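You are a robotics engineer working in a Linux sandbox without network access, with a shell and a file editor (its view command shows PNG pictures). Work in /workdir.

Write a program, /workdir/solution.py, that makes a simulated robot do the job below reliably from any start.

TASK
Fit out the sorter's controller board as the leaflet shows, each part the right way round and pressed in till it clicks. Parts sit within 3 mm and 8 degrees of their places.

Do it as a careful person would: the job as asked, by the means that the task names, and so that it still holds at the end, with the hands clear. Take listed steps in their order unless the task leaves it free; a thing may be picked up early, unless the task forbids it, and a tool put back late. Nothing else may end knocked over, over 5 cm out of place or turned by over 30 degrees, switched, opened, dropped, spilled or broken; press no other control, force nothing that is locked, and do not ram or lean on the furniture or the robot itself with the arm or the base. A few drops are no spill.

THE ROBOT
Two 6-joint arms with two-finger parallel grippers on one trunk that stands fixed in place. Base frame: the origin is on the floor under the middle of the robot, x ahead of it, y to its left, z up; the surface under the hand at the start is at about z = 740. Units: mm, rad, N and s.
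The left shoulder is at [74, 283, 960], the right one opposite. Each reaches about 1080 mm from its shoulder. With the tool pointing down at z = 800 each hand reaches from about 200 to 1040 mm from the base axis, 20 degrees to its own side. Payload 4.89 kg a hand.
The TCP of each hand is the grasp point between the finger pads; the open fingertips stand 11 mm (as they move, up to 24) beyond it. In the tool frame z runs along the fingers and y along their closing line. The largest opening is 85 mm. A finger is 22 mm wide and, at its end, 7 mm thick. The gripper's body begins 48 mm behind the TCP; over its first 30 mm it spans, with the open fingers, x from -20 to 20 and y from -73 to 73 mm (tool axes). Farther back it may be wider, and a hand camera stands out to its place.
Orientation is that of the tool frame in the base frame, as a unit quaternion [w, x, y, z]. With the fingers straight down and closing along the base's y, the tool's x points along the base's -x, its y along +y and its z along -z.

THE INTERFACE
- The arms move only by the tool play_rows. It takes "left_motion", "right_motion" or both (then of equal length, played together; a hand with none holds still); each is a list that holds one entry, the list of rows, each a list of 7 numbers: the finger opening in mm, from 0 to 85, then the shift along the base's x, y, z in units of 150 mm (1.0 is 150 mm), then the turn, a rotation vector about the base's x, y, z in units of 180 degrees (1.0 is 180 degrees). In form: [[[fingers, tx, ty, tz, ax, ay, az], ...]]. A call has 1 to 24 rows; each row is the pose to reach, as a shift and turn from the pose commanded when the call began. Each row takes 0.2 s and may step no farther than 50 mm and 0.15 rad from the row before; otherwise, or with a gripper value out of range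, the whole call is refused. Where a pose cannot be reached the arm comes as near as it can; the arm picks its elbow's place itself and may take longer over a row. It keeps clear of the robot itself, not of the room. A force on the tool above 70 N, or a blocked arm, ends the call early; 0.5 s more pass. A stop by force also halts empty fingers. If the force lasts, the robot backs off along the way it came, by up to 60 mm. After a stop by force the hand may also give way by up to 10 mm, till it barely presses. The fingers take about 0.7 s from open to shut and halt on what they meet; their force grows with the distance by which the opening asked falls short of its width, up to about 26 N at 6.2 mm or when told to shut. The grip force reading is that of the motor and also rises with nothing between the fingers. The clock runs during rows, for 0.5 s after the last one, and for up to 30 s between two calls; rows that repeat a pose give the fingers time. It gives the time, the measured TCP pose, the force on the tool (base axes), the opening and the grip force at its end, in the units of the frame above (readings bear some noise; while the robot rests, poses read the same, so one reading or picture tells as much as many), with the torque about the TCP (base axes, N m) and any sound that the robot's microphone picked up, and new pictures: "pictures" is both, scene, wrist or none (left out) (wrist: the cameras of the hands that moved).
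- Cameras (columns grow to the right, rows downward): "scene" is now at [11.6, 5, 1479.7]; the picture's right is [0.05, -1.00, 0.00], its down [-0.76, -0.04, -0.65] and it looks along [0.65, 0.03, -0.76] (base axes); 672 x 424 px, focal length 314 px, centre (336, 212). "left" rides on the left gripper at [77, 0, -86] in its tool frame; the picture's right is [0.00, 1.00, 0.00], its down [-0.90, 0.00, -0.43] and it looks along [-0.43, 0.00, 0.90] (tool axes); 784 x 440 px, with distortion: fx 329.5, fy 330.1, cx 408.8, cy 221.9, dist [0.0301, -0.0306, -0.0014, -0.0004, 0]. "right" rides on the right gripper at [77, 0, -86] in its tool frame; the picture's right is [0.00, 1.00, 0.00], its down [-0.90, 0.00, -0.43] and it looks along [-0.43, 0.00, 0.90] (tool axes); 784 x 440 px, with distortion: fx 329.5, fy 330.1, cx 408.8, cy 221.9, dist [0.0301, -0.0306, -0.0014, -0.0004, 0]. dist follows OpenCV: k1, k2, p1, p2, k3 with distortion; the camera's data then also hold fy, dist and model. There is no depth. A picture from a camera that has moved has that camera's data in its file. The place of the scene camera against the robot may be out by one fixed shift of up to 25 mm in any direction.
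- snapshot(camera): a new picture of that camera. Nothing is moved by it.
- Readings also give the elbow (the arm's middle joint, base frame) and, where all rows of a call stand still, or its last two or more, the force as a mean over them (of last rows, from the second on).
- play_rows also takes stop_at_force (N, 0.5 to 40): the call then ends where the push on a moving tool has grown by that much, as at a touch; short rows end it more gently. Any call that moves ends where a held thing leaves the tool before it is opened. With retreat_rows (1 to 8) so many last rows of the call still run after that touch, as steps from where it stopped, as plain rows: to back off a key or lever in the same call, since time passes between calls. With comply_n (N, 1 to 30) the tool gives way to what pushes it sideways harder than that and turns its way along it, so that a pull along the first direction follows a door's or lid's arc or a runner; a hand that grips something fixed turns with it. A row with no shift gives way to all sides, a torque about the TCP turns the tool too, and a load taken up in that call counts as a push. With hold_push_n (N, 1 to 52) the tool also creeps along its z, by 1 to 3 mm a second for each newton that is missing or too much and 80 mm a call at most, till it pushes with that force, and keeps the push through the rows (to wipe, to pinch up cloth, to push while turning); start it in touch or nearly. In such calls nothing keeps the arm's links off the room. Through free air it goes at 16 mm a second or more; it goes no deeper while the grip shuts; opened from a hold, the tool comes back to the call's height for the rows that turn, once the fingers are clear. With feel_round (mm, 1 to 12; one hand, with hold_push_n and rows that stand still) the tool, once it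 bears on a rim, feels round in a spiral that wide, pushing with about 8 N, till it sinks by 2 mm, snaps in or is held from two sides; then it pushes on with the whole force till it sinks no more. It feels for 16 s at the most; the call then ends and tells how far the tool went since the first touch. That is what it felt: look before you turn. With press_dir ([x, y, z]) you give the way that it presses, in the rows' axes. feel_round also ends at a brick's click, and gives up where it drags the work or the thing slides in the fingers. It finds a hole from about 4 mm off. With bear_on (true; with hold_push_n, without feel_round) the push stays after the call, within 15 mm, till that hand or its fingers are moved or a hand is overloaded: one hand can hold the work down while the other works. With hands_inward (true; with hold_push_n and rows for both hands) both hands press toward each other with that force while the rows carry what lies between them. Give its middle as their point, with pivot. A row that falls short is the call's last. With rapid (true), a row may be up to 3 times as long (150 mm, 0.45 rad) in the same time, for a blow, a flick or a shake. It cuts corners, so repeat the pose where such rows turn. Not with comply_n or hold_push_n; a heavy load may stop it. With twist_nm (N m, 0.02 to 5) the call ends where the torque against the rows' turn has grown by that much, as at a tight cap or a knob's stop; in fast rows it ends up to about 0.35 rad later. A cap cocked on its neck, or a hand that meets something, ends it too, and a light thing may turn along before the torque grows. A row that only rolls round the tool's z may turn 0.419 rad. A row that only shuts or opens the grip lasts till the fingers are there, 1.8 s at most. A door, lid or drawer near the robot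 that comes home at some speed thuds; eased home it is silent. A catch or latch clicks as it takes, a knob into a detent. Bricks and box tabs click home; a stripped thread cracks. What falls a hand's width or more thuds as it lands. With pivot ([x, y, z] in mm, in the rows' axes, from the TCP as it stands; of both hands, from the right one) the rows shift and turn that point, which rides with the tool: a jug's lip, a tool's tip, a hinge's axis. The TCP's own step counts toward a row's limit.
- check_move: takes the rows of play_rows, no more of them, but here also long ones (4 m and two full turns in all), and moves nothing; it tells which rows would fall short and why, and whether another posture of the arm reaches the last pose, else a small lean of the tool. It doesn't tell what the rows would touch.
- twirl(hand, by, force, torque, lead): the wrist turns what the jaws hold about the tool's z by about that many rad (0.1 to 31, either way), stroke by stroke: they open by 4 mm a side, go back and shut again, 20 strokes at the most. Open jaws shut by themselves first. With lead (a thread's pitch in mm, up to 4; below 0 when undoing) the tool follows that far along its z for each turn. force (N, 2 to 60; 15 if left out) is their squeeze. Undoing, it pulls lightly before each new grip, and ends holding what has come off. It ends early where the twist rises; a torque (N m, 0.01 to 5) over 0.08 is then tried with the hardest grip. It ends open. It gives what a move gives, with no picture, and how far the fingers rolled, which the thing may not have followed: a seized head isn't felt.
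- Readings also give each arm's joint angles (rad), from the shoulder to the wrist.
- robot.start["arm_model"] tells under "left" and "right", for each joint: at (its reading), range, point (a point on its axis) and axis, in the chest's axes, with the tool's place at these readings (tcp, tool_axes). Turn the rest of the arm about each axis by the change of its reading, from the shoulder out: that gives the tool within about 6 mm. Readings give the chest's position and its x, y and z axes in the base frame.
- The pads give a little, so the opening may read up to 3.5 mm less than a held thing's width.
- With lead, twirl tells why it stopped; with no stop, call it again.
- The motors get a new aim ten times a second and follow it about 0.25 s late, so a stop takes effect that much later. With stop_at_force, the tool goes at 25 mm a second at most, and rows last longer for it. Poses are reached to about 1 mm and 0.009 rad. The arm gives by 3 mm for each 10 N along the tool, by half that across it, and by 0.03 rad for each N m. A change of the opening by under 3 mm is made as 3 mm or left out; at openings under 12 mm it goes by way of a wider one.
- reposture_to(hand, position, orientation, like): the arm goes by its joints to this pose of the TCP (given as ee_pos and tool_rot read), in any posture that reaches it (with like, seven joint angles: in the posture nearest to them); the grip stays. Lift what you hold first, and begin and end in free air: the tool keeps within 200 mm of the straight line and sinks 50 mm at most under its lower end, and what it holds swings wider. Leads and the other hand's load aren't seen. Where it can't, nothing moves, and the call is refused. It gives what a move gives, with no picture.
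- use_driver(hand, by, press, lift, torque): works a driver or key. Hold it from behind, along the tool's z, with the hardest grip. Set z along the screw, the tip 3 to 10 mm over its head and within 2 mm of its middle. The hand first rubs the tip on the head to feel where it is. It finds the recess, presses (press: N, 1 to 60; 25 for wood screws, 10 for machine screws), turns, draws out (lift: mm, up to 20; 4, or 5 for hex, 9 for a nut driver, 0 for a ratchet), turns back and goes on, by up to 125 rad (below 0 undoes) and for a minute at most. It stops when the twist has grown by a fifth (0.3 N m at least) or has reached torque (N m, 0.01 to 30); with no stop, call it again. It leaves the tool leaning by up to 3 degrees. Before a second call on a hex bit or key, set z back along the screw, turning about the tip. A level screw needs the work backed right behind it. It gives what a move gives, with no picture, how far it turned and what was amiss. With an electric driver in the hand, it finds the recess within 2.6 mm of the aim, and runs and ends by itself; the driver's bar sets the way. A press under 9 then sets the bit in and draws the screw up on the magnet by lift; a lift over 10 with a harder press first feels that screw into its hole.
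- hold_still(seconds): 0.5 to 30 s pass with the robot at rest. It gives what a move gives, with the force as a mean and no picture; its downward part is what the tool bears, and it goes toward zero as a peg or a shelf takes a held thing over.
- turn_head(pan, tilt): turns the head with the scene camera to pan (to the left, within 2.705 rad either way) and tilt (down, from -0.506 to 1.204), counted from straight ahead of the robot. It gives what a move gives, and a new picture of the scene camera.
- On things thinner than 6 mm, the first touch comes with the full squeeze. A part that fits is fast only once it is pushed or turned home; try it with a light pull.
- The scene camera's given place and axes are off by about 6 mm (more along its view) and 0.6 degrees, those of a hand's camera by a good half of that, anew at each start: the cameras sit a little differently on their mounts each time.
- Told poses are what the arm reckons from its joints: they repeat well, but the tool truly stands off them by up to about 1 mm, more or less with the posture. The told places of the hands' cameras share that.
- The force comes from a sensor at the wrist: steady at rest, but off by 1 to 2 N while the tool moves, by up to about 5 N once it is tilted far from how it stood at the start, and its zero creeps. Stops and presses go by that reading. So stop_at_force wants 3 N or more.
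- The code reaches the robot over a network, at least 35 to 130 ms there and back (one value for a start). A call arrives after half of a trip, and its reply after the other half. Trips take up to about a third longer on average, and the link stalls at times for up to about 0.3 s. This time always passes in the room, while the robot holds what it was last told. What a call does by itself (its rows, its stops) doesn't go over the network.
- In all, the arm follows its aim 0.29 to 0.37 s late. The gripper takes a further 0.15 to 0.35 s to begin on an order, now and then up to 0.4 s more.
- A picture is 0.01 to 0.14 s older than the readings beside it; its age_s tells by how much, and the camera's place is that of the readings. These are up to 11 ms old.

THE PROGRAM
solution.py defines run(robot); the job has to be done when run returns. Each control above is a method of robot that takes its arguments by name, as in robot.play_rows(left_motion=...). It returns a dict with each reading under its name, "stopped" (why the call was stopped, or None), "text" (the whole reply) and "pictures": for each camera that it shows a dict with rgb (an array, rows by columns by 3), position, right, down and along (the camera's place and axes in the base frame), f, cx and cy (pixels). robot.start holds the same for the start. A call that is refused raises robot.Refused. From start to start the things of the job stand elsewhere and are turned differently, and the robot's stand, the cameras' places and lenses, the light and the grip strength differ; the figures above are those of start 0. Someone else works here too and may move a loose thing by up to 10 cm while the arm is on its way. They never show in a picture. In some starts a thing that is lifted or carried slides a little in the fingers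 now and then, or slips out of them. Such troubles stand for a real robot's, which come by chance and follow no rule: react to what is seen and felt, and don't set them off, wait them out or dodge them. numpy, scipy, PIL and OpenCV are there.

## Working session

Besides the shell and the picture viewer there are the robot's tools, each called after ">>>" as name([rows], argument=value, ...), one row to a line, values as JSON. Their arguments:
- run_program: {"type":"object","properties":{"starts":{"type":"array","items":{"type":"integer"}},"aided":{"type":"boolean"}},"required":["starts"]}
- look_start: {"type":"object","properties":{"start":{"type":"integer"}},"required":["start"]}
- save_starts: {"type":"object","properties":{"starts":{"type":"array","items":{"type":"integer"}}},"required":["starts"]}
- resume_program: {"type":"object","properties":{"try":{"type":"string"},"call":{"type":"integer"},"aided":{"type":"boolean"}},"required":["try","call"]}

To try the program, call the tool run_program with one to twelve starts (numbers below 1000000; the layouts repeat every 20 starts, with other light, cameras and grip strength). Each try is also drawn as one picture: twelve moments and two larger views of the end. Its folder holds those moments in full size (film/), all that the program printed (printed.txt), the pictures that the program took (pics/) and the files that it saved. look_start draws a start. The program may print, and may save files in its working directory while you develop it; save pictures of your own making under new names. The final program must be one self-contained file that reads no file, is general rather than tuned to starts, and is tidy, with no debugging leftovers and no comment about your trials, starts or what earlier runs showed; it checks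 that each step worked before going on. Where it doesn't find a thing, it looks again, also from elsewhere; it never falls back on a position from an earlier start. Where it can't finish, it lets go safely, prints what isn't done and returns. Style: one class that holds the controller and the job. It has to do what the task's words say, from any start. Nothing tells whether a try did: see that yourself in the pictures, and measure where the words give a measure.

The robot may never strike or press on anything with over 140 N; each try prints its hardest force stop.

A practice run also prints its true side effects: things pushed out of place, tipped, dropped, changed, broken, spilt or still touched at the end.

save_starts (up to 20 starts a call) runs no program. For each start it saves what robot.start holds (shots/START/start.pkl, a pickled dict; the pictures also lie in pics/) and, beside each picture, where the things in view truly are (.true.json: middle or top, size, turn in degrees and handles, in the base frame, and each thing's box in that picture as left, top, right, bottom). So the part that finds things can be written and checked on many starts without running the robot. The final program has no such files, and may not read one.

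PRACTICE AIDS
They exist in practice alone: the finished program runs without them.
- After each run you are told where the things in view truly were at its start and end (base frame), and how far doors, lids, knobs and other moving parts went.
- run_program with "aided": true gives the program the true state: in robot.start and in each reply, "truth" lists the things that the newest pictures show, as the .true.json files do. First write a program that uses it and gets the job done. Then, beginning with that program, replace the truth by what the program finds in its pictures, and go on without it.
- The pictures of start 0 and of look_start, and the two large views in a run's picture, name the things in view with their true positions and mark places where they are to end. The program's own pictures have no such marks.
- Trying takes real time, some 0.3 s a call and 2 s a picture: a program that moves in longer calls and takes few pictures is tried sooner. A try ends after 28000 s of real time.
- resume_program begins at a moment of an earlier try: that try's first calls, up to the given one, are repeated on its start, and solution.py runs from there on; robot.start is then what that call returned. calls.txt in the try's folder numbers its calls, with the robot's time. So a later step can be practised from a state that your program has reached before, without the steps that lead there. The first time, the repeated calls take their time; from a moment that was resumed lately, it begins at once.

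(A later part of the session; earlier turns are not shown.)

```bash
cd /workdir && cat src/a_geo.py src/b_models.py
```

```text
"""Fits out the sorter's controller board.

The hand cameras are calibrated on the board itself. Each part is then found by fitting its
model to the pictures, picked up, passed to the other hand if it lies on its side, measured
once more in the fingers and pressed into its socket till it clicks.

Lengths are in mm. The kit's frame has its origin on the mat under the board's middle, x to
the right and y away from the reader. A part's frame has its origin where it meets its socket.
"""
import contextlib
import functools
import itertools
import math
from types import SimpleNamespace

import cv2
import numpy as np
from scipy.optimize import least_squares
from scipy.spatial import ConvexHull
from scipy.spatial.transform import Rotation


def changed(record, **values):
    return SimpleNamespace(**{**vars(record), **values})


# ---------------------------------------------------------------- poses

def frame(rot=None, at=(0, 0, 0)):
    """A 4 x 4 pose."""
    pose = np.eye(4)
    if rot is not None:
        pose[:3, :3] = rot
    pose[:3, 3] = at
    return pose


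def shift(x, y, z):
    return frame(None, (x, y, z))


def turn(axis, degrees):
    i, j = {'x': (1, 2), 'y': (2, 0), 'z': (0, 1)}[axis]
    pose, c, s = np.eye(4), math.cos(math.radians(degrees)), math.sin(math.radians(degrees))
    pose[[i, i, j, j], [i, j, i, j]] = c, -s, s, c
    return pose


def inverse(pose):
    return frame(pose[:3, :3].T, -pose[:3, :3].T @ pose[:3, 3])


def apply(pose, points):
    return np.asarray(points, float) @ pose[:3, :3].T + pose[:3, 3]


def nudge(steps):
    """The pose for a step of three shifts and a rotation vector, or the poses for many."""
    steps = np.asarray(steps, float)
    poses = np.tile(np.eye(4), (*steps.shape[:-1], 1, 1))
    poses[..., :3, :3] = Rotation.from_rotvec(steps[..., 3:]).as_matrix()
    poses[..., :3, 3] = steps[..., :3]
    return poses


def step_of(pose):
    return np.r_[pose[:3, 3], Rotation.from_matrix(pose[:3, :3]).as_rotvec()]


def unit(v):
    return v / (np.linalg.norm(v, axis=-1, keepdims=True) + 1e-12)


def apart(a, b):
    """How many millimetres and degrees lie between two poses."""
    step = step_of(inverse(a) @ b)
    return np.linalg.norm(step[:3]), math.degrees(np.linalg.norm(step[3:]))


def swing(a, b):
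    """The rotation vector that takes direction a to direction b by the shortest way."""
    normal = np.cross(a, b)
    return unit(normal) * math.atan2(np.linalg.norm(normal), np.dot(a, b))


# ---------------------------------------------------------------- solids

def prism(outline, z0, z1, colour):
    return np.array(outline, float), z0, z1, colour


def box(x, y, dx, dy, z0, z1, colour=None):
    signs = ((-1, -1), (1, -1), (1, 1), (-1, 1))
    return prism([(x + a * dx / 2, y + b * dy / 2) for a, b in signs], z0, z1, colour)


def rod(x, y, diameter, z0, z1, colour=None, sides=12):
    a = np.arange(sides) * 2 * math.pi / sides
    return prism(np.c_[x + diameter / 2 * np.cos(a), y + diameter / 2 * np.sin(a)], z0, z1, colour)


def keyed(x, y, dx, dy, cut, z0, z1, colour):
    """A box whose two front corners are cut off."""
    a, b = dx / 2, dy / 2
    outline = [(-a, cut - b), (cut - a, -b), (a - cut, -b), (a, cut - b), (a, b), (-a, b)]
    return prism(np.add(outline, (x, y)), z0, z1, colour)


def corners_of(solid):
    outline, z0, z1, _ = solid
    return np.vstack([np.c_[outline, np.full(len(outline), z)] for z in (z0, z1)])


def make_body(solids):
    """A union of upright convex prisms, each given by its planes: the sides, the bottom and the top."""
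    normals, offsets, first = [], [], []
    for outline, z0, z1, _ in solids:
        sides = unit((np.roll(outline, -1, 0) - outline)[:, ::-1] * (1, -1))
        first.append(len(normals))
        normals += [(*side, 0) for side in sides] + [(0, 0, -1), (0, 0, 1)]
        offsets += [*(sides * outline).sum(1), -z0, z1]
    corners = np.vstack([corners_of(solid) for solid in solids])
    low, high = corners.min(0), corners.max(0)
    return SimpleNamespace(solids=solids, normals=np.array(normals), offsets=np.array(offsets), first=first,
                           corners=corners, low=low, high=high, middle=(low + high) / 2)


def make_shape(solids, pitch):
    """A body with points along its edges at about that pitch."""
    shape, ends, faces, smooth = make_body(solids), [], [], []
    for solid, base in zip(solids, shape.first):
        low, high = np.split(corners_of(solid), 2)
        n = len(low)
        for i in range(n):
            j = (i + 1) % n
            ends += [(high[i], high[j]), (low[i], low[j]), (low[j], high[j])]
            faces += [(base + i, base + n + 1), (base + i, base + n), (base + i, base + j)]
            smooth += [False, False, n > 8]
    ends = np.array(ends)
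    span = ends[:, 1] - ends[:, 0]
    length = np.linalg.norm(span, axis=1)
    count = np.where(length < 0.3, 0, np.maximum(1, np.round(length / pitch))).astype(int)
    edge = np.repeat(np.arange(len(count)), count)
    along = np.concatenate([(np.arange(n) + 0.5) / n for n in count if n])
    points, sides = ends[edge, 0] + along[:, None] * span[edge], shape.normals[np.array(faces)[edge]]
    bare = (distance(shape, points + 0.04 * sides[:, 0] - 0.1 * sides[:, 1]) > 0) \
        | (distance(shape, points + 0.04 * sides[:, 1] - 0.1 * sides[:, 0]) > 0)
    edge = edge[bare]
    shape.points, shape.sides, shape.tangents = points[bare], sides[bare], unit(span[edge])
    shape.lengths, shape.smooth = length[edge] / count[edge], np.array(smooth)[edge]
    return shape


def skin(body, pitch):
    """Points spread over a body's surface at about that pitch, with their normals, areas and colours."""
    def spread(length):
        count = max(1, round(length / pitch))
        return (np.arange(count) + 0.5) / count

    rows = []
    for (outline, z0, z1, colour), base in zip(body.solids, body.first):
        n, low, size = len(outline), outline.min(0), np.ptp(outline, axis=0)
        every = max(1, round(pitch / np.linalg.norm(outline[1] - outline[0]))) if n > 8 else 1
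        for i in range(0, n, every):
            a, span = outline[i], outline[(i + 1) % n] - outline[i]
            cells = list(itertools.product(spread(np.linalg.norm(span)), spread(z1 - z0)))
            area = every * np.linalg.norm(span) * (z1 - z0) / len(cells)
            rows += [((*(a + s * span), z0 + t * (z1 - z0)), body.normals[base + i], area, colour) for s, t in cells]
        cells = low + size * np.array(list(itertools.product(*map(spread, size))))
        within = cells[(cells @ body.normals[base:base + n, :2].T < body.offsets[base:base + n]).all(1)]
        rows += [((*cell, z), (0, 0, way), size.prod() / len(cells), colour)
                 for cell in within for z, way in ((z0, -1), (z1, 1))]
    points, normals, areas, colours = map(np.array, zip(*rows))
    bare = (distance(body, points + 0.05 * normals) > 0) & (areas > 0.1 * pitch ** 2)
    return points[bare], normals[bare], areas[bare], colours[bare]


def distance(shape, points):
    """About how far points lie outside a shape; negative inside."""
    heights = points @ shape.normals.T - shape.offsets
    return np.maximum.reduceat(heights, shape.first, axis=-1).min(-1)


def cast(shape, starts, ends):
    """How far (0 to 1) along each segment a shape is met; inf where it isn't."""
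    a = (np.atleast_2d(starts) @ shape.normals.T - shape.offsets).astype(np.float32)
    b = (np.atleast_2d(ends) @ shape.normals.T - shape.offsets).astype(np.float32)
    with np.errstate(divide='ignore', invalid='ignore'):
        t = a / (a - b)
    enter = np.maximum.reduceat(np.where(a > 0, np.where(b > 0, np.float32(2), t), np.float32(0)), shape.first, axis=1)
    leave = np.minimum.reduceat(np.where(b > 0, t, np.float32(1)), shape.first, axis=1)
    return np.where(enter < np.minimum(leave, 1), enter, np.inf).min(1)


def visible(shape, eye):
    """Indices of the shape's edge points that show from eye."""
    facing = np.einsum('nkj,nj->nk', shape.sides, unit(eye - shape.points)) > 0.02
    index = np.flatnonzero(np.where(shape.smooth, facing[:, 0] != facing[:, 1], facing.any(1)))
    lift = np.where(facing[index, :, None], 0.06, -0.03) * shape.sides[index]
    return index[np.isinf(cast(shape, shape.points[index] + lift.sum(1), eye))]


# ---------------------------------------------------------------- pictures

def blurred(image, sigma):
    return cv2.GaussianBlur(image.astype(np.float32), (0, 0), sigma)


def make_view(picture):
    """A picture with its lens, its camera's pose (right, down, along) and the things known to be in the way."""
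    u, _, v = np.linalg.svd(np.array([picture[k] for k in ('right', 'down', 'along')], float).T)
    rgb = np.ascontiguousarray(picture['rgb'], np.uint8)
    return SimpleNamespace(rgb=rgb, free=np.ones(rgb.shape[:2], np.uint8), pose=frame(u @ v, picture['position']),
                           focal=np.array([picture['f'], picture.get('fy', picture['f'])]),
                           centre=np.array([picture['cx'], picture['cy']]) - 0.5,
                           lens=np.array(picture.get('dist', np.zeros(5)), float),
                           tint=np.zeros(2), shaded=False, doubt=0.3, blockers=[])


def past(view, blockers):
    """The same view with these bodies, each at its pose, in the way as well."""
    return changed(view, blockers=view.blockers + blockers)


def pixels(view, local):
    """Pixels of points given in the camera's axes."""
    depth = np.maximum(local[..., 2], 1.0)
    x, y = local[..., 0] / depth, local[..., 1] / depth
    r = np.minimum(x * x + y * y, 2.4)
    k1, k2, p1, p2, k3 = view.lens.astype(local.dtype)
    gain = 1 + r * (k1 + r * (k2 + r * k3))
    u = x * gain + 2 * p1 * x * y + p2 * (r + 2 * x * x)
    v = y * gain + 2 * p2 * x * y + p1 * (r + 2 * y * y)
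    return (np.stack([u, v], -1) * view.focal + view.centre).astype(local.dtype)


def project(view, points):
    return pixels(view, apply(inverse(view.pose), points))


def sample(view, points):
    """The colours at a grid of points, and which of the points the picture shows."""
    local = apply(inverse(view.pose), points).astype(np.float32)
    uv = pixels(view, local)
    shown = (cv2.remap(view.free, uv, None, cv2.INTER_NEAREST) > 0) \
        & (np.hypot(local[..., 0], local[..., 1]) < 1.5 * local[..., 2])
    return cv2.remap(view.rgb, uv, None, cv2.INTER_CUBIC, borderMode=cv2.BORDER_REPLICATE), shown


def blank(view, solids, pose):
    """Leave out of a picture all that these solids cover."""
    for solid in solids:
        corners = apply(inverse(view.pose) @ pose, corners_of(solid))
        local = np.vstack([share * corners[:, None] + (1 - share) * corners for share in np.linspace(0, 0.5, 12)])
        local = local[np.hypot(local[..., 0], local[..., 1]) < 2.2 * local[..., 2]]
        if len(local):
            cv2.fillConvexPoly(view.free, cv2.convexHull(np.round(pixels(view, local)).astype(np.int32)), 0)


def shows(view, points, margin=3):
    """Which points lie within the picture and behind nothing known."""
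    uv = project(view, points)
    shown = ((uv > margin) & (uv < np.array(view.rgb.shape[1::-1]) - 1 - margin)).all(-1)
    u, v = np.round(uv[shown]).astype(int).T
    shown[shown] = view.free[v, u] > 0
    for shape, pose in view.blockers:
        back = inverse(pose)
        shown[shown] = np.isinf(cast(shape, apply(back, points[shown]), apply(back, view.pose[:3, 3])))
    return shown


def find_edges(view, points, tangents, reach):
    """Search across a model's edges for the picture's.

    Gives for each point the pixels that it moves across its edge per millimetre in x, y and z,
    the pixels that it is off, and a weight."""
    uv = project(view, points)
    low = np.maximum(uv.min(0) - reach - 6, 0).astype(int)
    high = (uv.max(0) + reach + 7).astype(int)
    smooth = blurred(view.rgb[low[1]:high[1], low[0]:high[0]], 0.7)
    normal = unit((project(view, points + 0.1 * tangents) - uv)[:, ::-1] * (1, -1))
    lever = np.stack([((project(view, points + 0.01 * axis) - uv) * normal).sum(1) / 0.01 for axis in np.eye(3)], 1)
    offsets = np.arange(-reach - 0.5, reach + 0.6, 0.5)
    grid = (uv[:, None] - low + offsets[None, :, None] * normal[:, None]).astype(np.float32)
    gx, gy = (cv2.remap(cv2.Scharr(smooth, cv2.CV_32F, 1 - k, k) / 32, grid, None, cv2.INTER_LINEAR) for k in (0, 1))
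    nx, ny = normal[:, 0, None, None], normal[:, 1, None, None]
    across = np.linalg.norm(gx * nx + gy * ny, axis=2)
    power = np.maximum(across - 0.7 * np.linalg.norm(gy * nx - gx * ny, axis=2), 0)[:, 1:-1]
    left, mid, right = across[:, :-2], across[:, 1:-1], across[:, 2:]
    power = np.where((mid >= left) & (mid > right), power, 0)
    best = (power / (power + 12) * np.exp(-0.5 * (offsets[1:-1] / (0.6 * reach)) ** 2)).argmax(1)
    left, mid, right, power = (a[np.arange(len(uv)), best] for a in (left, mid, right, power))
    fine = np.clip(0.25 * (left - right) / np.minimum(left - 2 * mid + right, -1e-3), -0.5, 0.5)
    return lever, offsets[best + 1] + fine, np.clip((power - 2) / 8, 0, 1)


def fit_edges(shape, pose, views, reaches, slack):
    """Move a shape till its edges lie on those of the pictures.

    slack tells how far it is likely to be off, along and about its own axes. Gives the pose, the share of
    edges found, and how far from that pose each view, whose own place is in some doubt, sees it."""
    first, centred, drifts = pose, shift(*shape.middle), np.zeros((len(views), 3))
    prior = np.diag(np.r_[slack, np.repeat([view.doubt for view in views], 3)] ** -2.0)
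    for reach in reaches:
        rows = [np.zeros((1, len(prior) + 2))]
        for view, drift, which in zip(views, drifts, np.eye(len(views))):
            seen = shift(*drift) @ pose
            index = visible(shape, apply(inverse(seen), view.pose[:3, 3]))
            index = index[shows(view, apply(seen, shape.points[index]), reach + 2)]
            if len(index):
                points, tangents = shape.points[index], shape.tangents[index] @ pose[:3, :3].T
                lever, gap, weight = find_edges(view, apply(seen, points), tangents, reach)
                own = lever @ pose[:3, :3]
                rows.append(np.c_[own, np.cross(points - shape.middle, own), np.kron(which, lever), gap, weight])
        rows = np.vstack(rows)
        slope, gap, weight, step = rows[:, :-2], rows[:, -2], rows[:, -1], np.zeros(len(prior))
        moved = np.r_[step_of(inverse(first @ centred) @ pose @ centred), drifts.ravel()]
        for width in (1, 0.5, 0.3, 0.3, 0.3):
            trusted = slope.T * (0.3 * weight / (1 + ((gap - slope @ step) / (width * reach)) ** 2) ** 2)
            step = np.linalg.solve(trusted @ slope + prior, trusted @ gap - prior @ moved)
        pose, drifts = pose @ centred @ nudge(step[:6]) @ inverse(centred), drifts + step[6:].reshape(-1, 3)
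    return pose, float((weight * np.exp(-0.5 * (gap - slope @ step) ** 2)).mean()), drifts


# ---------------------------------------------------------------- the kit

PIN, KNOB_RISE, LEAD = 7.0, 0.5, 4.0
TABLE, HOLDER_TOP, BOARD_TOP, SOCKET_TOP = -8.0, 10.0, 12.6, 21.6


def relay(colour):
    return [box(0, 0, 23.8, 19.8, 0, 22.9, colour),
            box(-6, 0, 1.2, 6.1, -PIN, 0, 'steel'), box(5, 0, 6.3, 1.2, -PIN, 0, 'steel')]


def fuse(colour):
    return [box(0, 0, 19, 4.4, 0, 12.4, colour), box(0, 0, 20, 6, 12.4, 15, colour)] \
        + [box(x, 0, 5.2, 1.3, -PIN, 0, 'steel') for x in (-5.5, 5.5)]


def plug(ways):
    width, places = 5.08 * ways, 5.08 * (np.arange(ways) - (ways - 1) / 2)
    return [box(0, 0, width, 13, 0, 16, 'green'), keyed(0, 0, width - 1.4, 7, 2.4, -PIN, 0, 'green')] \
        + [box(x, -6.45, 3.3, 0.25, 4, 8.4, 'hole') for x in places] \
        + [rod(x, 1.4, 3.2, 15.9, 16.3, 'steel', 10) for x in places]


def module(colour, width, depth, row, back, front):
    """A small circuit board on a long and a short row of pins."""
    return [box(0, 0, width, depth, 7, 8.6, colour)] \
        + [box(0, y, n + 0.7, 2.8, 0, 7, 'black') for y, n in ((row, back), (-row, front))] \
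        + [box(0, y, n, 2.1, -PIN, 0, 'brass') for y, n in ((row, back), (-row, front))]


SOLIDS = {
    'display': module('white', 40, 29, 11, 18, 6) + [box(0, 0, 34, 17, 8.6, 10.5, 'steel')],
    'processor': module('navy', 54, 26, 10, 44, 34)
    + [box(11.5, 0, 19, 14.2, 8.6, 11.8, 'steel'), box(-23.5, 0, 7, 8, 8.6, 11.7, 'steel'),
       box(-8.8, 0, 7.8, 7.8, 8.6, 10.1, 'black')],
    'driver': module('red', 22, 20, 7.5, 18, 12) + [box(0, 0, 13.7, 11, 8.6, 11.2, 'steel')]
    + [box(3.1 * i, 0, 1.3, 11, 11.2, 21, 'steel') for i in range(-2, 3)],
    'blue relay': relay('blue'), 'orange relay': relay('orange'),
    'yellow fuse': fuse('yellow'), 'red fuse': fuse('red'), 'purple fuse': fuse('purple'),
    'short plug': plug(3), 'medium plug': plug(4), 'long plug': plug(5),
    'knob': [rod(0, 0, 20, 0, 16, 'white', 24), rod(0, 0, 18, 15, 17.3, 'white', 24), rod(0, 0, 7, -0.1, 0.1, 'hole')],
    'buzzer': [rod(0, 0, 17.6, 0, 13, 'black', 24), rod(0, 0, 5, -PIN, 0, 'brass')],
}
SHAPES = {name: make_shape(solids, 1.0) for name, solids in SOLIDS.items()}

# The leaflet's steps, in their order: each part and where it goes on the board.
PLACES = [('display', -22, 2), ('processor', -90, 2),
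          ('driver', 30, 2), ('driver', 72, 2),
          ('blue relay', -104, 52), ('orange relay', -62, 52), ('blue relay', -20, 52), ('orange relay', 22, 52),
          ('yellow fuse', 110, 60), ('red fuse', 110, 28), ('purple fuse', 110, -4),
          ('short plug', -104, -50), ('long plug', -60, -50), ('short plug', -14, -50), ('medium plug', 30, -50),
          ('knob', 92, -50), ('buzzer', 66, 52)]
FOOTPRINTS = {'display': (26, 30), 'processor': (52, 28), 'driver': (25, 23), 'relay': (26, 22), 'fuse': (24, 10),
              'short plug': (19.4, 13), 'medium plug': (24.4, 13), 'long plug': (29.4, 13),
              'knob': (14, 14), 'buzzer': (16, 16)}
HOLDERS = [('relay', -305, 85, 0), ('relay', -245, 85, 90), ('relay', -185, 85, 0), ('driver', -305, 10, 90),
           ('display', -205, 10, 0), ('fuse', -305, -65, 0), ('short plug', -245, -65, 0),
           ('medium plug', -185, -65, 90), ('buzzer', 185, 85, 0), ('relay', 245, 85, 0), ('driver', 305, 85, 0),
           ('processor', 200, 10, 0), ('long plug', 295, 10, 0), ('fuse', 185, -65, 0),
           ('short plug', 245, -65, 90), ('fuse', 305, -65, 90)]


def footprint(name):
    return FOOTPRINTS.get(name) or FOOTPRINTS[name.split()[-1]]


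def slots(name, x, y):
    """The openings in a socket's top: each is its pin with some play."""
    found = []
    for outline, z0, _, _ in SOLIDS[name]:
        if z0 < 0:
            middle, half = (outline.max(0) + outline.min(0)) / 2, np.ptp(outline, axis=0) / 2
            wide = middle + (outline - middle) * (half + 0.65) / half
            found.append(prism(wide + (x, y), SOCKET_TOP - 0.1, SOCKET_TOP + 0.12, 'hole'))
    return found


MAT = box(3, 25, 683, 287, TABLE, 0, 'mat')
PLATE = box(0, 0, 268, 168, 0, BOARD_TOP - 1.6, 'steel')
CAPACITORS = [rod(x, y, 6, BOARD_TOP, 18.5, 'navy') for x, y in ((56.5, -41.5), (56.5, -53.5), (116, -34))]
HOLDER_SOLIDS = [box(x, y, *np.add(footprint(name), 6)[::-1 if turned else 1], 0, HOLDER_TOP, 'pink')
                 for name, x, y, turned in HOLDERS]
BOARD_SOLIDS = [box(0, 0, 260, 160, BOARD_TOP - 1.6, BOARD_TOP, 'board')] \
    + [box(x, y, *footprint(name), BOARD_TOP, SOCKET_TOP,
           'green' if 'plug' in name else 'steel' if name == 'knob' else 'black') for name, x, y in PLACES] \
    + [rod(x, y, 6, SOCKET_TOP, SOCKET_TOP + 9, 'steel') for name, x, y in PLACES if name == 'knob']
SLOT_SOLIDS = [solid for place in PLACES for solid in slots(*place)]
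BOARD = make_shape(BOARD_SOLIDS + SLOT_SOLIDS, 2.0)
LEAFLET = make_shape([box(-62, 20, 430, 40, 0, 310)], 15.0)
LEAFLET_POSE = shift(0, 178, TABLE) @ turn('x', -30)


# ---------------------------------------------------------------- the arms and hands

HANDS = ('left', 'right')
OTHER = {'left': 'right', 'right': 'left'}
SIDE = {'left': 1, 'right': -1}
PAD_WIDTH, PAD_THICKNESS, PAD_LENGTH = 22.0, 7.0, 37.5
LONGEST_STRETCH, LARGEST_ROLL, FARTHEST_ACROSS = 805.0, 168.0, 240.0


def tip_depth(gap):
    """How far the fingertips stand beyond the TCP at that opening."""
    return math.sqrt(57.5 ** 2 - (gap / 2 - 5.5) ** 2) - 33.3


def finger_solids(gap):
    tip, solids = tip_depth(gap), []
    for side in (-1, 1):
        solids += [box(0, side * (gap + PAD_THICKNESS) / 2, PAD_WIDTH, PAD_THICKNESS, tip - PAD_LENGTH, tip),
                   box(0, side * (gap / 2 + 10.5), 16, 7, tip - 45, tip - 9),
                   box(0, side * (gap / 2 + 7.5), 40, 15, tip - 75, tip - PAD_LENGTH),
                   box(0, side * (gap / 2 + 24), 30, 18, tip - 80, tip - 43)]
    return solids


@functools.lru_cache(maxsize=None)
def finger_shape(gap):
    return make_shape(finger_solids(gap), 2.5)


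WRIST = make_shape([box(0, 0, 76, 130, -110, -48), box(77, 0, 60, 50, -130, -62), rod(0, 0, 95, -300, -110)], 25.0)


def posture(hand, pose):
    """For a tool pose in the base frame: how far the arm is stretched, its last joint's angle in degrees,
    the sine of the angle that keeps its wrist from locking up, and how high the forearm ends."""
    axis = pose[:3, 2]
    wrist = pose[:3, 3] - 242.2 * axis - (60, SIDE[hand] * 420, 960)
    heading = math.atan2(wrist[1], wrist[0]) + SIDE[hand] * math.asin(min(1, 134 / math.hypot(*wrist[:2])))
    ahead = np.array([math.cos(heading), math.sin(heading), 0])
    link = np.cross((-ahead[1], ahead[0], 0), axis)
    knuckle = wrist + 100 * unit(link)
    roll = math.atan2(pose[:3, 0] @ np.cross(axis, link), pose[:3, 0] @ link)
    return SimpleNamespace(stretch=math.hypot(knuckle @ ahead, knuckle[2]), roll=math.degrees(roll),
                           bend=np.linalg.norm(link), height=960 + min(wrist[2], knuckle[2]))


def reaches(hand, pose, floor):
    """Whether an arm gets to that pose with ease, clear of the floor and of the other arm's corner."""
    arm, across = posture(hand, pose), -SIDE[hand] * apply(pose, [(0, 0, 0), (0, 0, -160)])[:, 1]
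    return (250 < arm.stretch < LONGEST_STRETCH and abs(arm.roll) < LARGEST_ROLL and arm.bend > 0.3
            and arm.height > floor + 125 and across.max() < FARTHEST_ACROSS)


def glide(hand, start, end, step):
    """The rows from start to end: a straight line, turning the way that the last joint allows."""
    rolls = [posture(hand, pose).roll for pose in (start, end)]
    lean = swing(start[:3, 2], end[:3, 2])
    length, degrees = apart(start, end)
    count = max(1, math.ceil(length / step), math.ceil(degrees / 8.2))
    while True:
        track = [start]
        for share in np.arange(1, count) / count:
            pose = frame(Rotation.from_rotvec(share * lean).as_matrix() @ start[:3, :3],
                         start[:3, 3] + share * (end[:3, 3] - start[:3, 3]))
            track.append(pose @ turn('z', rolls[0] + share * (rolls[1] - rolls[0]) - posture(hand, pose).roll))
        track.append(end)
        widest = max(apart(a, b)[1] for a, b in zip(track, track[1:]))
        if widest < 8.4 or count > 150:
            return track[1:]
        count = max(count + 1, int(count * widest / 8.4))
```

```bash
cd /workdir && cat src/c_kit.py src/d_parts.py
```

```text
# ---------------------------------------------------------------- finding the kit

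PAINT = {'table': (75, 125, 105), 'mat': (140, 145, 160), 'pink': (215, 170, 180), 'board': (35, 110, 60),
         'black': (45, 45, 48), 'green': (80, 165, 90), 'steel': (190, 190, 190), 'hole': (20, 25, 20)}


def plane_points(half, grain):
    x, y = np.meshgrid(*(np.arange(-h, h + grain / 2, grain) for h in half))
    return np.stack([x, y, 0 * x], -1)


def contrast(rgb, shown):
    """Local contrast of brightness and colour, which light and lens leave much the same."""
    r, g, b = np.moveaxis(np.log(rgb.astype(np.float32) + 20), -1, 0)
    layers = np.dstack([(r + g + b) / 4, g - r, g - b]) * shown[..., None]
    return (layers - blurred(layers, 12) / (blurred(shown, 12)[..., None] + 1e-3)) * shown[..., None]


def draw_kit(eye, half, grain):
    """The kit as seen from eye, laid out in the plane of its board."""
    size = plane_points(half, grain).shape[:2]
    drawing = np.full((*size, 3), PAINT['table'], np.uint8)
    for outline, z0, z1, colour in [MAT] + HOLDER_SOLIDS + BOARD.solids:
        ends = [eye[:2] + (outline - eye[:2]) * (eye[2] - BOARD_TOP) / (eye[2] - z) for z in (z0, z1)]
        for points, shade in ((np.vstack(ends), 0.6), (ends[1], 1.0)):
            hull = cv2.convexHull(np.round((points + half) / grain * 16).astype(np.int32))
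            cv2.fillConvexPoly(drawing, hull, [shade * c for c in PAINT[colour]], cv2.LINE_AA, 4)
    return contrast(drawing, np.ones(size, bool))


def match_kit(view, guess, half, play, grain, turns, lifts):
    """Slide a drawing of the kit over the picture; gives the kit's pose and how well it fits."""
    drawing = draw_kit(apply(inverse(guess), view.pose[:3, 3]), half, grain)
    grid = plane_points(np.add(half, play), grain) + (0, 0, BOARD_TOP)
    best = (guess, -1.0)
    for degrees, lift in itertools.product(turns, lifts):
        pose = guess @ shift(0, 0, lift) @ turn('z', degrees)
        seen = contrast(*sample(view, apply(pose, grid)))
        _, score, _, (u, v) = cv2.minMaxLoc(cv2.matchTemplate(seen, drawing, cv2.TM_CCORR_NORMED))
        if score > best[1]:
            best = (pose @ shift(u * grain - play, v * grain - play, 0), score)
    return best


def sight_board(view, guess, play):
    """The kit's pose from one close picture of its board, and the share of its edges found."""
    pose, _ = match_kit(view, guess, (160, 104), play, 2, (-4, -2, 0, 2, 4), range(-24, 25, 8))
    pose, _ = match_kit(view, pose, (160, 104), 5, 1, (-1, 0, 1), range(-6, 7, 2))
    return fit_edges(BOARD, pose, [view], (4, 3, 3, 2, 2, 1.5), (5, 5, 5, 0.02, 0.02, 0.02))[:2]


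def solve_mount(sightings, mount):
    """Where a camera truly sits on its hand, and where the kit stands as that arm reckons.

    Each sighting is the tool's pose and the kit's pose in the camera's axes."""
    kit = sightings[0][0] @ mount @ sightings[0][1]
    noise = np.array([0.12, 0.12, 0.2, 0.0015, 0.0015, 0.001])
    slack = np.repeat([6.0, 0.01, 30.0, 0.05], 3)

    def misfit(x):
        errors = [step_of(inverse(tool @ mount @ nudge(x[:6]) @ seen) @ kit @ nudge(x[6:])) for tool, seen in sightings]
        return np.r_[(errors / noise).ravel(), x / slack]

    x = least_squares(misfit, np.zeros(12), x_scale=slack).x
    return mount @ nudge(x[:6]), kit @ nudge(x[6:])


# ---------------------------------------------------------------- finding the parts

# Each colour's hue in degrees, and the saturation at which it begins.
HUES = {'red': (32, 0.36), 'orange': (61, 0.3), 'brass': (76, 0.27), 'yellow': (83, 0.25), 'green': (165, 0.31),
        'blue': (242, 0.3), 'navy': (251, 0.27), 'purple': (314, 0.2)}
COLOURS = [*HUES, 'white', 'black', 'hole', 'steel', 'print']
MAT_TONE = (-0.067, -0.1)
SLANTS, EDGE_WORTH, KNOWN_WORTH = 8, 4.0, 0.25
WHITE, STEEL = (SLANTS + COLOURS.index(colour) for colour in ('white', 'steel'))
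LIKELY, SURE = 0.25, 0.55
FIXED_SOLIDS = [MAT, PLATE] + HOLDER_SOLIDS + BOARD_SOLIDS + CAPACITORS
REGION = np.array([600, 380])
SIGHTLINES = unit(np.array([v for v in itertools.product(range(-5, 6), repeat=3) if np.abs(v).max() == 5], np.float32))


def tones(rgb, tint):
    """Red against green, yellow against blue, and brightness, on a scale that shadows don't stretch."""
    r, g, b = np.moveaxis(np.log(rgb.astype(np.float32) + 10), -1, 0)
    return (r - g) / 2 ** 0.5 - float(tint[0]), (r + g - 2 * b) / 6 ** 0.5 - float(tint[1]), (r + g + b) / 3


def measure_tint(views):
    """A camera's colour cast, from how the bare mat looks in its pictures."""
    grid = plane_points((330, 110), 4) + (0, 25, 0)
    bare = distance(make_body([PLATE] + HOLDER_SOLIDS), grid + (0, 0, 5)) > 10
    seen = np.vstack([rgb[shown & bare] for rgb, shown in (sample(view, grid) for view in views)])
    return np.median(tones(seen, MAT_TONE)[:2], axis=1)


def likeness(tone, level, colour, shaded):
    """From -1 to 1, how much each pixel looks like that colour; level is the brightness of the ground.

    Between the fingers, shade and glare leave less to go by."""
    a, b, light = tone
    if colour in HUES:
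        hue, least = math.radians(HUES[colour][0]), HUES[colour][1] * (0.45 if shaded and colour != 'green' else 1)
        along, across = a * math.cos(hue) + b * math.sin(hue), b * math.cos(hue) - a * math.sin(hue)
        doubt = np.clip(level - light - 0.4, 0, 0.6)
        return np.clip(np.minimum((along - least) / 0.08, (0.08 + 0.15 * along - abs(across)) / 0.05), doubt - 1, 1)
    vivid, light = np.hypot(a, b), light - level
    if colour in ('white', 'steel') and shaded:
        return np.clip((0.16 - vivid) / 0.05, -1, 0.7)
    if colour == 'white':
        return np.clip(np.minimum((light - 0.12) / 0.12, (0.15 - np.hypot(a - 0.01, b - 0.04)) / 0.04), -1, 1)
    if colour == 'steel':
        unlike_mat = (np.hypot(a - MAT_TONE[0], b - MAT_TONE[1]) - 0.09) / 0.08
        stands_out = np.clip(np.maximum(np.maximum(light - 0.2, -light - 0.3) / 0.15, unlike_mat), -0.15, 0.7)
        return np.clip(np.minimum(stands_out, (0.16 - vivid) / 0.05), -1, 1)
    return np.clip(np.minimum((-light - 0.55) / 0.2, (0.3 - vivid) / 0.08 if colour == 'black' else 1), -1, 1)


def make_ground(fitted):
    """The kit with the parts at these places fitted, and how high it stands with and without its holders."""
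    solids = FIXED_SOLIDS + [(outline + (x, y), z0 + SOCKET_TOP, z1 + SOCKET_TOP, colour)
                             for name, x, y in fitted for outline, z0, z1, colour in SOLIDS[name] if z0 >= 0]
    maps = []
    for left_out in (None, 'pink'):
        heights = np.full(2 * REGION[::-1] + 1, TABLE, np.float32)
        for outline, _, top, colour in sorted(solids, key=lambda solid: solid[2]):
            if colour != left_out:
                cv2.fillConvexPoly(heights, np.round(outline + REGION).astype(np.int32), top)
        maps.append(cv2.erode(heights, np.ones((3, 3), np.uint8)))
    return SimpleNamespace(solids=solids, heights=maps[0], bare=maps[1])


def height_at(heights, points, origin):
    """The heights under a grid of points, on a map with a cell for each millimetre from origin on."""
    cells = (points[..., :2] - origin).astype(np.float32)
    return cv2.remap(heights, cells, None, cv2.INTER_NEAREST, borderMode=cv2.BORDER_REPLICATE)


def headroom(shape, poses, ground):
    """How far a part at each of these poses is above what bears it; its pins may be in a holder."""
    own = np.vstack([shape.corners, shape.points[::4]])
    points = own @ poses[:, :3, :3].transpose(0, 2, 1) + poses[:, None, :3, 3]
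    under = np.where(own[:, 2] < 0, height_at(ground.bare, points, -REGION), height_at(ground.heights, points, -REGION))
    return (points[..., 2] - under).min(1)


def is_round(name):
    return name in ('knob', 'buzzer')


def is_keyed(name):
    return not is_round(name) and 'fuse' not in name


@functools.lru_cache(maxsize=None)
def rests(name):
    """The directions, in a part's own axes, that point up when it lies or stands still on a flat top."""
    shape, found = SHAPES[name], [np.array([0, 0, 1.0])]
    planes = ConvexHull(shape.corners - shape.middle).equations
    for *normal, offset in planes:
        up = -np.array(normal)
        if is_round(name):
            up = np.array([0, math.hypot(*up[:2]), up[2]])
        steady = (planes[:, :3] @ (-offset * np.array(normal)) + planes[:, 3]).max() < 0.15
        if steady and max(up @ known for known in found) < 0.95:
            found.append(up)
    return np.array(found)


@functools.lru_cache(maxsize=None)
def model_of(name):
    """A part's surface and edge points, and how much each of them shows along each line of sight."""
    pitch = 3.0 if np.ptp(SHAPES[name].corners) > 28 else 2.4
    shape = make_shape(SOLIDS[name], pitch)
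    points, normals, areas, colours = skin(shape, pitch)
    if 'relay' in name:
        colours[(normals[:, 2] > 0) & (np.abs(points[:, :2]) < (9, 6)).all(1)] = 'print'
    weights = np.zeros((len(SIGHTLINES), len(points) + len(shape.points)), np.float32)
    for row, line in zip(weights, SIGHTLINES):
        eye = shape.middle + 200 * line
        index = np.flatnonzero(normals @ line > -0.12)
        index = index[np.isinf(cast(shape, points[index] + 0.05 * normals[index], eye + 40 * normals[index]))]
        row[index] = areas[index]
        index = visible(shape, eye)
        row[len(points) + index] = EDGE_WORTH * shape.lengths[index] * np.linalg.norm(np.cross(shape.tangents[index], line), axis=1)
    every = np.vstack([points, shape.points])
    return SimpleNamespace(points=np.c_[every, np.ones(len(every))].T.astype(np.float32), weights=weights,
                           normals=normals.T.astype(np.float32), tangents=shape.tangents.T.astype(np.float32),
                           layers=np.array([SLANTS + COLOURS.index(colour) for colour in colours], np.float32))


def make_patch(view, target, half=46.0):
    """The piece of a picture around target, as a camera aimed straight at it would show it.

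    Its layers tell where there are edges of each slant and where there is each colour, blurred and sharp.
    A colour counts for little where a known thing has it."""
    eye = view.pose[:3, 3]
    far = float(np.linalg.norm(target - eye))
    pose = frame(Rotation.from_rotvec(swing(view.pose[:3, 2], target - eye)).as_matrix() @ view.pose[:3, :3], eye)
    grain = max(far / view.focal[0], 0.5)
    grid = apply(pose, plane_points([round(half / grain) * grain] * 2, grain) + (0, 0, far))
    rgb, shown = sample(view, grid)
    depth, known = np.where(shown, np.float32(1e4), np.float32(0)), np.full(shown.shape, -1)
    for body, place in view.blockers:
        back, colour = inverse(place), body.solids[0][3]
        share = cast(body, apply(back, eye), apply(back, 1.5 * grid[::2, ::2].reshape(-1, 3) - 0.5 * eye))
        share = share.reshape(grid[::2, ::2].shape[:2]).repeat(2, 0).repeat(2, 1)[:len(grid), :len(grid)]
        known[1.5 * far * share < depth] = COLOURS.index(colour) if colour in COLOURS else -1
        depth = np.minimum(depth, 1.5 * far * share)
    tone = tones(blurred(rgb, 0.5), view.tint)
    level = float(np.median(tone[2][shown])) if shown.any() else 0.0
    smooth = blurred(np.dstack(tone) * (1.2, 1.2, 1.0), 0.6)
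    gx, gy = (cv2.Scharr(smooth, cv2.CV_32F, 1 - k, k) / 32 for k in (0, 1))
    slopes = [np.linalg.norm(gy * math.cos(a) - gx * math.sin(a), axis=2) for a in np.arange(SLANTS) * math.pi / SLANTS]
    edges = [np.maximum(slopes[k] - slopes[k - SLANTS // 2] - 0.008, 0) for k in range(SLANTS)]
    edges = [edge / (edge + 0.04) for edge in edges]
    colours = [np.minimum(likeness(tone, level, colour, view.shaded), np.where(known == k, KNOWN_WORTH, 1))
               for k, colour in enumerate(COLOURS[:-1])]
    colours.append(np.clip(3 * blurred(np.max(edges, axis=0), 1.2 / grain) - 0.4, -1, 1))
    layers = [np.vstack([blurred(cv2.dilate(edge, np.ones((size, size), np.uint8)), sigma) - 0.3 for edge in edges]
                        + [blurred(colour, sigma) for colour in colours])
              for size, sigma in ((3, 1.0 / grain), (1, 0.5))]
    return SimpleNamespace(view=view, back=inverse(pose), focal=far / grain, size=len(grid), layers=layers,
                           depth=depth.astype(np.float32), worth=min(1.0, 180 / far))


def rate(name, poses, patches, sharp):
    """How well the pictures bear out a part at each of these poses, the most that they could,
    and the most that they could with nothing in the way. White looks grey unless it faces up."""
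    model, scores, most, whole = model_of(name), 0, 0, 0
    count, layers = len(model.layers), model.layers
    if WHITE in layers:
        layers = np.where((layers == WHITE) & (poses[:, 2, :3] @ model.normals < 0.6), np.float32(STEEL), layers)
    best = np.where(np.arange(model.points.shape[1]) < count, np.float32(1), np.float32(0.4))
    for patch in patches:
        local = (patch.back @ poses)[:, :3].astype(np.float32)
        line = -unit(np.einsum('nji,nj->ni', local[:, :, :3], local @ np.float32([*SHAPES[name].middle, 1])))
        weights = model.weights[(line @ SIGHTLINES.T).argmax(1)]
        weights[:, :count] *= np.maximum(line @ model.normals, 0)
        whole += patch.worth * (weights @ best)
        x, y, z = (local[:, k] @ model.points for k in range(3))
        u, v = (np.clip(a * np.float32(patch.focal) / z + (patch.size - 1) / 2, 0, patch.size - 1) for a in (x, y))
        weights *= cv2.remap(patch.depth, u, v, cv2.INTER_NEAREST) > z - 2.5
        slant = np.arctan2(local[:, 1, :3] @ model.tangents, local[:, 0, :3] @ model.tangents)
        v[:, :count] += patch.size * layers
        v[:, count:] += patch.size * (np.rint(slant * (SLANTS / math.pi)).astype(np.int16) % SLANTS)
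        scores += patch.worth * np.einsum('nm,nm->n', weights, cv2.remap(patch.layers[sharp], u, v, cv2.INTER_LINEAR))
        most += patch.worth * (weights @ best)
    return scores, most, whole


def settle(name, seeds, judge, spread, rounds=9, keep=32):
    """Improve the best seeds by random steps about the part's middle, dropping the worse ones as it goes.

    spread is the first steps' size along and about the part's axes. Gives the poses that are left, best first."""
    rng, centred = np.random.default_rng(0), shift(*SHAPES[name].middle)
    poses, scores = seeds, judge(seeds, False)
    for k in range(rounds):
        chosen = []
        for i in np.argsort(-scores)[:600]:
            if all(np.trace(poses[i, :3, :3].T @ poses[j, :3, :3]) < 2.9 for j in chosen):
                chosen.append(i)
                if len(chosen) >= max(3, keep * 0.7 ** k):
                    break
        poses, sharp = poses[chosen], k >= rounds - 4
        steps = rng.normal(size=(len(poses), 24 + 6 * k, 6)) * spread * 0.8 ** k
        steps = np.concatenate([steps, -steps], 1)
        tried = judge((poses[:, None] @ centred @ nudge(steps.reshape(-1, 6)).reshape(len(poses), -1, 4, 4)
                       @ inverse(centred)).reshape(-1, 4, 4), sharp).reshape(len(poses), -1)
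        best = np.take_along_axis(steps, np.argsort(-tried)[:, :6, None], 1)
        poses = poses @ centred @ nudge(best.mean(1)) @ inverse(centred)
        scores = judge(poses, sharp)
    order = np.argsort(-scores)
    return poses[order], scores[order]


def resting_poses(name, spot, ground):
    """Poses in which a part could lie about that spot."""
    shape = SHAPES[name]
    tilts = [nudge([0, 0, 0, *(swing(up, (0, 0, 1)) if up[2] > -0.99 else (math.pi, 0, 0))]) for up in rests(name)]
    lying = np.array([turn('z', yaw) @ tilt @ shift(*-shape.middle) for tilt in tilts for yaw in range(0, 360, 15)])
    poses = np.vstack([shift(spot[0] + x, spot[1] + y, 0) @ lying
                       for x, y in itertools.product(range(-10, 11, 5), repeat=2) if math.hypot(x, y) < 12])
    poses[:, 2, 3] -= headroom(shape, poses, ground)
    held = [shift(x, y, HOLDER_TOP) @ turn('z', turned + flip) for kind, x, y, turned in HOLDERS for flip in (0, 180)
            if kind in name and math.dist((x, y), spot[:2]) < 20]
    return np.vstack([poses, *(pose[None] for pose in held)])


def look_alikes(name, pose):
    """The poses in which a part's main block fills about the same room."""
    core = shift(*corners_of(SOLIDS[name][0]).mean(0))
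    return np.array([pose @ core @ frame(rot) @ inverse(core) for rot in Rotation.create_group('O').as_matrix()])


def judged(name, pose, patches, slack, hidden=0.3):
    """A part at about that pose, brought onto the pictures' edges, with how well they bear it out.

    Up to the share given as hidden may be out of sight without counting against it."""
    pose, share, drifts = fit_edges(SHAPES[name], pose, [patch.view for patch in patches], (2, 1.5, 1.5), slack)
    score, most, whole = (value[0] for value in rate(name, pose[None], patches, True))
    sight = min(1, most / whole / (1 - hidden))
    return SimpleNamespace(name=name, pose=pose, drifts=drifts, score=score / sum(patch.worth for patch in patches),
                           quality=sight * math.sqrt(max(score, 0) / (most + 1) * share))


def evidence(part):
    return part.score * part.quality


def middle_of(part):
    return apply(part.pose, SHAPES[part.name].middle)


def on_board(part):
    return bool((np.abs(middle_of(part)[:2]) < (134, 84)).all())


def overlap(a, b):
    """Whether two parts would lie well within each other, or one squarely on the other."""
    if math.dist(middle_of(a)[:2], middle_of(b)[:2]) > 55:
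        return False
    for p, q in ((a, b), (b, a)):
        shape, back = SHAPES[p.name], inverse(p.pose)
        plumb = apply(back, middle_of(q) + np.outer(np.arange(-30, 31), (0, 0, 1)))
        within = distance(shape, apply(back @ q.pose, SHAPES[q.name].points)) < -0.7
        if within.mean() > 0.08 or distance(shape, plumb).min() < 2:
            return True
    return False


def find_lying(name, spot, patches, ground):
    """The part as it best fits the pictures of a spot on the table, or None if it is clearly not there."""
    def judge(poses, sharp):
        room = headroom(SHAPES[name], poses, ground)
        lean = np.arccos(np.clip((poses[:, 2, :3] @ rests(name).T).max(1), -1, 1))
        scores, most, _ = rate(name, poses, patches, sharp)
        unlikely = np.clip(-room - 1, 0, 15) + np.clip(room - 1.2, 0, 2) + np.minimum(lean / 0.17, 1)
        return scores - 0.03 * most * unlikely

    def refined(poses):
        poses, _ = settle(name, poses, judge, np.repeat([0.8, 0.07], 3), 6, 16)
        pose = poses[0] @ turn('z', 180 * ('fuse' in name and poses[0, 2, 1] + 0.5 * poses[0, :2, 0].sum() < 0))
        return judged(name, pose, patches, np.repeat([1.0, 0.05], 3))

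    seeds = resting_poses(name, spot, ground)
    scores, most, _ = rate(name, seeds, patches[:3], False)
    if scores.max() < 0.1 * most.mean():
        return None
    seeds, spread = seeds[np.argsort(-scores)], np.repeat([2.2, 0.17], 3)
    if is_round(name):
        groups = [settle(name, seeds[abs(seeds[:, 2, 2] - up) < 0.5], judge, spread, 7, 12)[0] for up in (1, 0, -1)]
        groups.append(np.array([groups[1][0] @ flip for flip in look_alikes(name, np.eye(4)) if flip[2, 2] < -0.5]))
    else:
        poses, _ = settle(name, seeds[:600], judge, spread, 7, 40)
        groups = [np.vstack([poses, look_alikes(name, poses[0])])]
    part = max(map(refined, groups), key=evidence)
    misplaced = any(kind not in name and math.dist(part.pose[:3, 3], (x, y, HOLDER_TOP)) < 4.5
                    for kind, x, y, _ in HOLDERS) and part.pose[2, 2] > 0.98
    sunk = -headroom(SHAPES[name], part.pose[None], ground)[0]
    return None if misplaced or sunk > 5 else changed(part, pose=shift(0, 0, sunk * (0 < sunk < 2.5)) @ part.pose)


def ways_held(name, guess, tool):
    """The guess, and the other ways round in which a part could be between the fingers just as well."""
    ways = np.array(sorted(look_alikes(name, guess), key=lambda way: apart(way, guess)[1]))
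    widths = np.ptp(tool[:3, 1] @ ways[:, :3, :3] @ corners_of(SOLIDS[name][0]).T, axis=1)
    upright, by_top = ways[1:, :3, 2] @ guess[:3, 2] > 0.7, guess[:3, 2] @ tool[:3, 2] < -0.5
    return ways[np.r_[True, (abs(widths[1:] - widths[0]) < 1.5) & np.where(upright, is_keyed(name), not by_top)]]


def find_held(name, ways, tool, views):
    """A part between the fingers, about at one of these poses; the first is the likeliest.

    The pads leave it free only to slide along them and to turn about their closing line."""
    def slides(step, count):
        span = step * np.arange(-count, count + 1)
        return np.array([(x, 0, z, 0, angle / 15, 0) for x, z, angle in itertools.product(span, repeat=3)])

    def judge(way, steps, sharp):
        poses = centred @ nudge(steps) @ inverse(centred) @ way
        scores, most, whole = rate(name, poses, patches, sharp)
        slid = ((steps * (1, 0, 1, 0, 15, 0)) ** 2).sum(1)
        return scores / (most + 0.15 * whole) - 0.012 * np.sqrt(slid), poses

    centred, found = frame(tool[:3, :3], apply(ways[0], SHAPES[name].middle)), []
    patches = [make_patch(view, centred[:3, 3]) for view in views]
    for way in ways:
        steps = slides(1.6, 5)
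        steps = (steps[np.argsort(-judge(way, steps, False)[0])[:4], None] + slides(0.5, 2)).reshape(-1, 6)
        worth, poses = judge(way, steps, True)
        unlikely = 0.015 * bool(found) + 0.1 * (way[:3, 2] @ ways[0][:3, 2] < 0.7)
        found.append((worth.max() - unlikely, poses[worth.argmax()]))
    worth, pose = max(found, key=lambda choice: choice[0])
    closing = np.abs(tool[:3, 1] @ pose[:3, :3]) > 0.7
    slack = np.r_[np.where(closing, 0.05, 1.0), np.where(closing, 0.03, 0.002)]
    return changed(judged(name, pose, patches, slack, 0.8), worth=worth)


def sign_of(name):
    """How a part is spotted: by which colours, how high over the ground and on a patch of what size."""
    signs = {'display': (('white',), 16, 10), 'processor': (('navy',), 17, 10), 'driver': (('red', 'brass'), 12, 6),
             'relay': (None, 13, 6), 'fuse': (None, 5, 4), 'plug': (None, 9, 4), 'knob': (None, 15, 4), 'buzzer': (None, 17, 4)}
    colours, height, size = signs[name.split()[-1]]
    return colours or (SOLIDS[name][0][3],), height, size


def spots_of(sign, views, centre, half, ground):
    """Where, within half of centre, the pictures agree on such a sign; the clearest first."""
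    colours, height, size = sign
    grid = plane_points(np.add(half, (20, 20)), 2) + (centre[0], centre[1], 0)
    grid[..., 2] = blurred(height_at(ground.bare, grid, -REGION), 4) + height
    total, count = 0, 0.3
    for view in views:
        rgb, shown = sample(view, grid)
        tone = tones(rgb, view.tint)
        level = blurred(tone[2] * shown, 12) / (blurred(shown, 12) + 1e-3)
        weight = shown * np.minimum(1, 300 / np.linalg.norm(grid - view.pose[:3, 3], axis=2)) ** 3
        total += weight * np.maximum(np.max([likeness(tone, level, colour, False) for colour in colours], axis=0), 0)
        count += weight
    peak = blurred(total / count, size / 2) - blurred(total / count, size * 1.3)
    tops = (peak > 0.05) & (peak == cv2.dilate(peak, np.ones((11, 11), np.uint8))) \
        & (np.abs(grid[..., :2] - centre[:2]) < half).all(2)
    return grid[tops][np.argsort(-peak[tops])]


def patches_at(spot, views, ground, count=4):
    """Patches of a spot from the nearest few views that show it."""
    near = {}
    for solid in ground.solids:
        if np.linalg.norm(solid[0].mean(0) - spot[:2]) < 60 + np.ptp(solid[0], axis=0).max() / 2:
            near.setdefault({'board': 'green', 'steel': None}.get(solid[3], solid[3]), []).append(solid)
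    bodies = [(make_body([(*solid[:3], colour) for solid in solids]), np.eye(4)) for colour, solids in near.items()]
    around = spot + 12 * np.vstack([np.eye(3), -np.eye(3)])
    views = sorted((view for view in views if shows(view, around).sum() > 4),
                   key=lambda view: np.linalg.norm(view.pose[:3, 3] - spot))
    return [make_patch(past(view, bodies), spot) for view in views[:count]]


def identify(names, spot, views, ground):
    """Of these parts, the one that best fits the pictures of a spot, if any does."""
    patches = patches_at(spot, views, ground)
    fits = [find_lying(name, spot, patches, ground) for name in dict.fromkeys(names) if len(patches) > 1]
    return [part for part in sorted(filter(None, fits), key=lambda part: part.score)[-1:] if part.quality > LIKELY]


def distinct(parts):
    """These parts, less those that a likelier one leaves no room for; the likeliest first."""
    kept = []
    for part in sorted(parts, key=evidence, reverse=True):
        if not any(overlap(part, other) for other in kept):
            kept.append(part)
    return sorted(kept, key=lambda part: -part.quality)


def find_parts(wanted, views, centre, half, tries, ground):
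    """All that looks like one of the wanted parts within half of centre."""
    found = []
    for sign in dict.fromkeys(map(sign_of, wanted)):
        names, seen = [name for name in wanted if sign_of(name) == sign], []
        for spot in spots_of(sign, views, centre, half, ground)[:tries + len(names)]:
            sure = [middle_of(part)[:2] for part in seen if part.quality > SURE]
            if len(sure) < len(names) and all(math.dist(spot[:2], other) > 11 for other in sure):
                seen += identify(names, spot, views, ground)
        found += seen
    return distinct(found)


def comb(name, views, centre, half, ground):
    """Try a part at every spot within half of centre, for where its colour does not stand out."""
    spots = plane_points(half, 18) + (centre[0], centre[1], 0)
    spots[..., 2] = np.minimum(blurred(height_at(ground.bare, spots, -REGION), 0.5), BOARD_TOP) + 9
    return distinct([part for spot in spots.reshape(-1, 3) for part in identify([name], spot, views, ground)])


def find_leads(part, views):
    """Points on the thin things, such as leads, that lie on the table around a part."""
    grid = plane_points((80, 80), 1) + (*np.round(middle_of(part)[:2]), TABLE + LEAD / 2)
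    marks, count = 0, 0
    for view in views:
        view = changed(view, free=view.free.copy())
        blank(view, SOLIDS[part.name], part.pose)
        rgb, shown = sample(view, grid)
        shown = cv2.erode(np.uint8(shown), np.ones((3, 3), np.uint8))
        a, b, light = np.subtract(tones(rgb, view.tint), tones(cv2.medianBlur(rgb, 15), view.tint))
        marks, count = marks + shown * ((np.hypot(a, b) > 0.15) | (light < -0.5)), count + shown
    beside = distance(make_body([MAT]), grid * (1, 1, 0)) > 6
    return grid[cv2.medianBlur(np.uint8(beside & (2 * marks > count)), 3) > 0]
```

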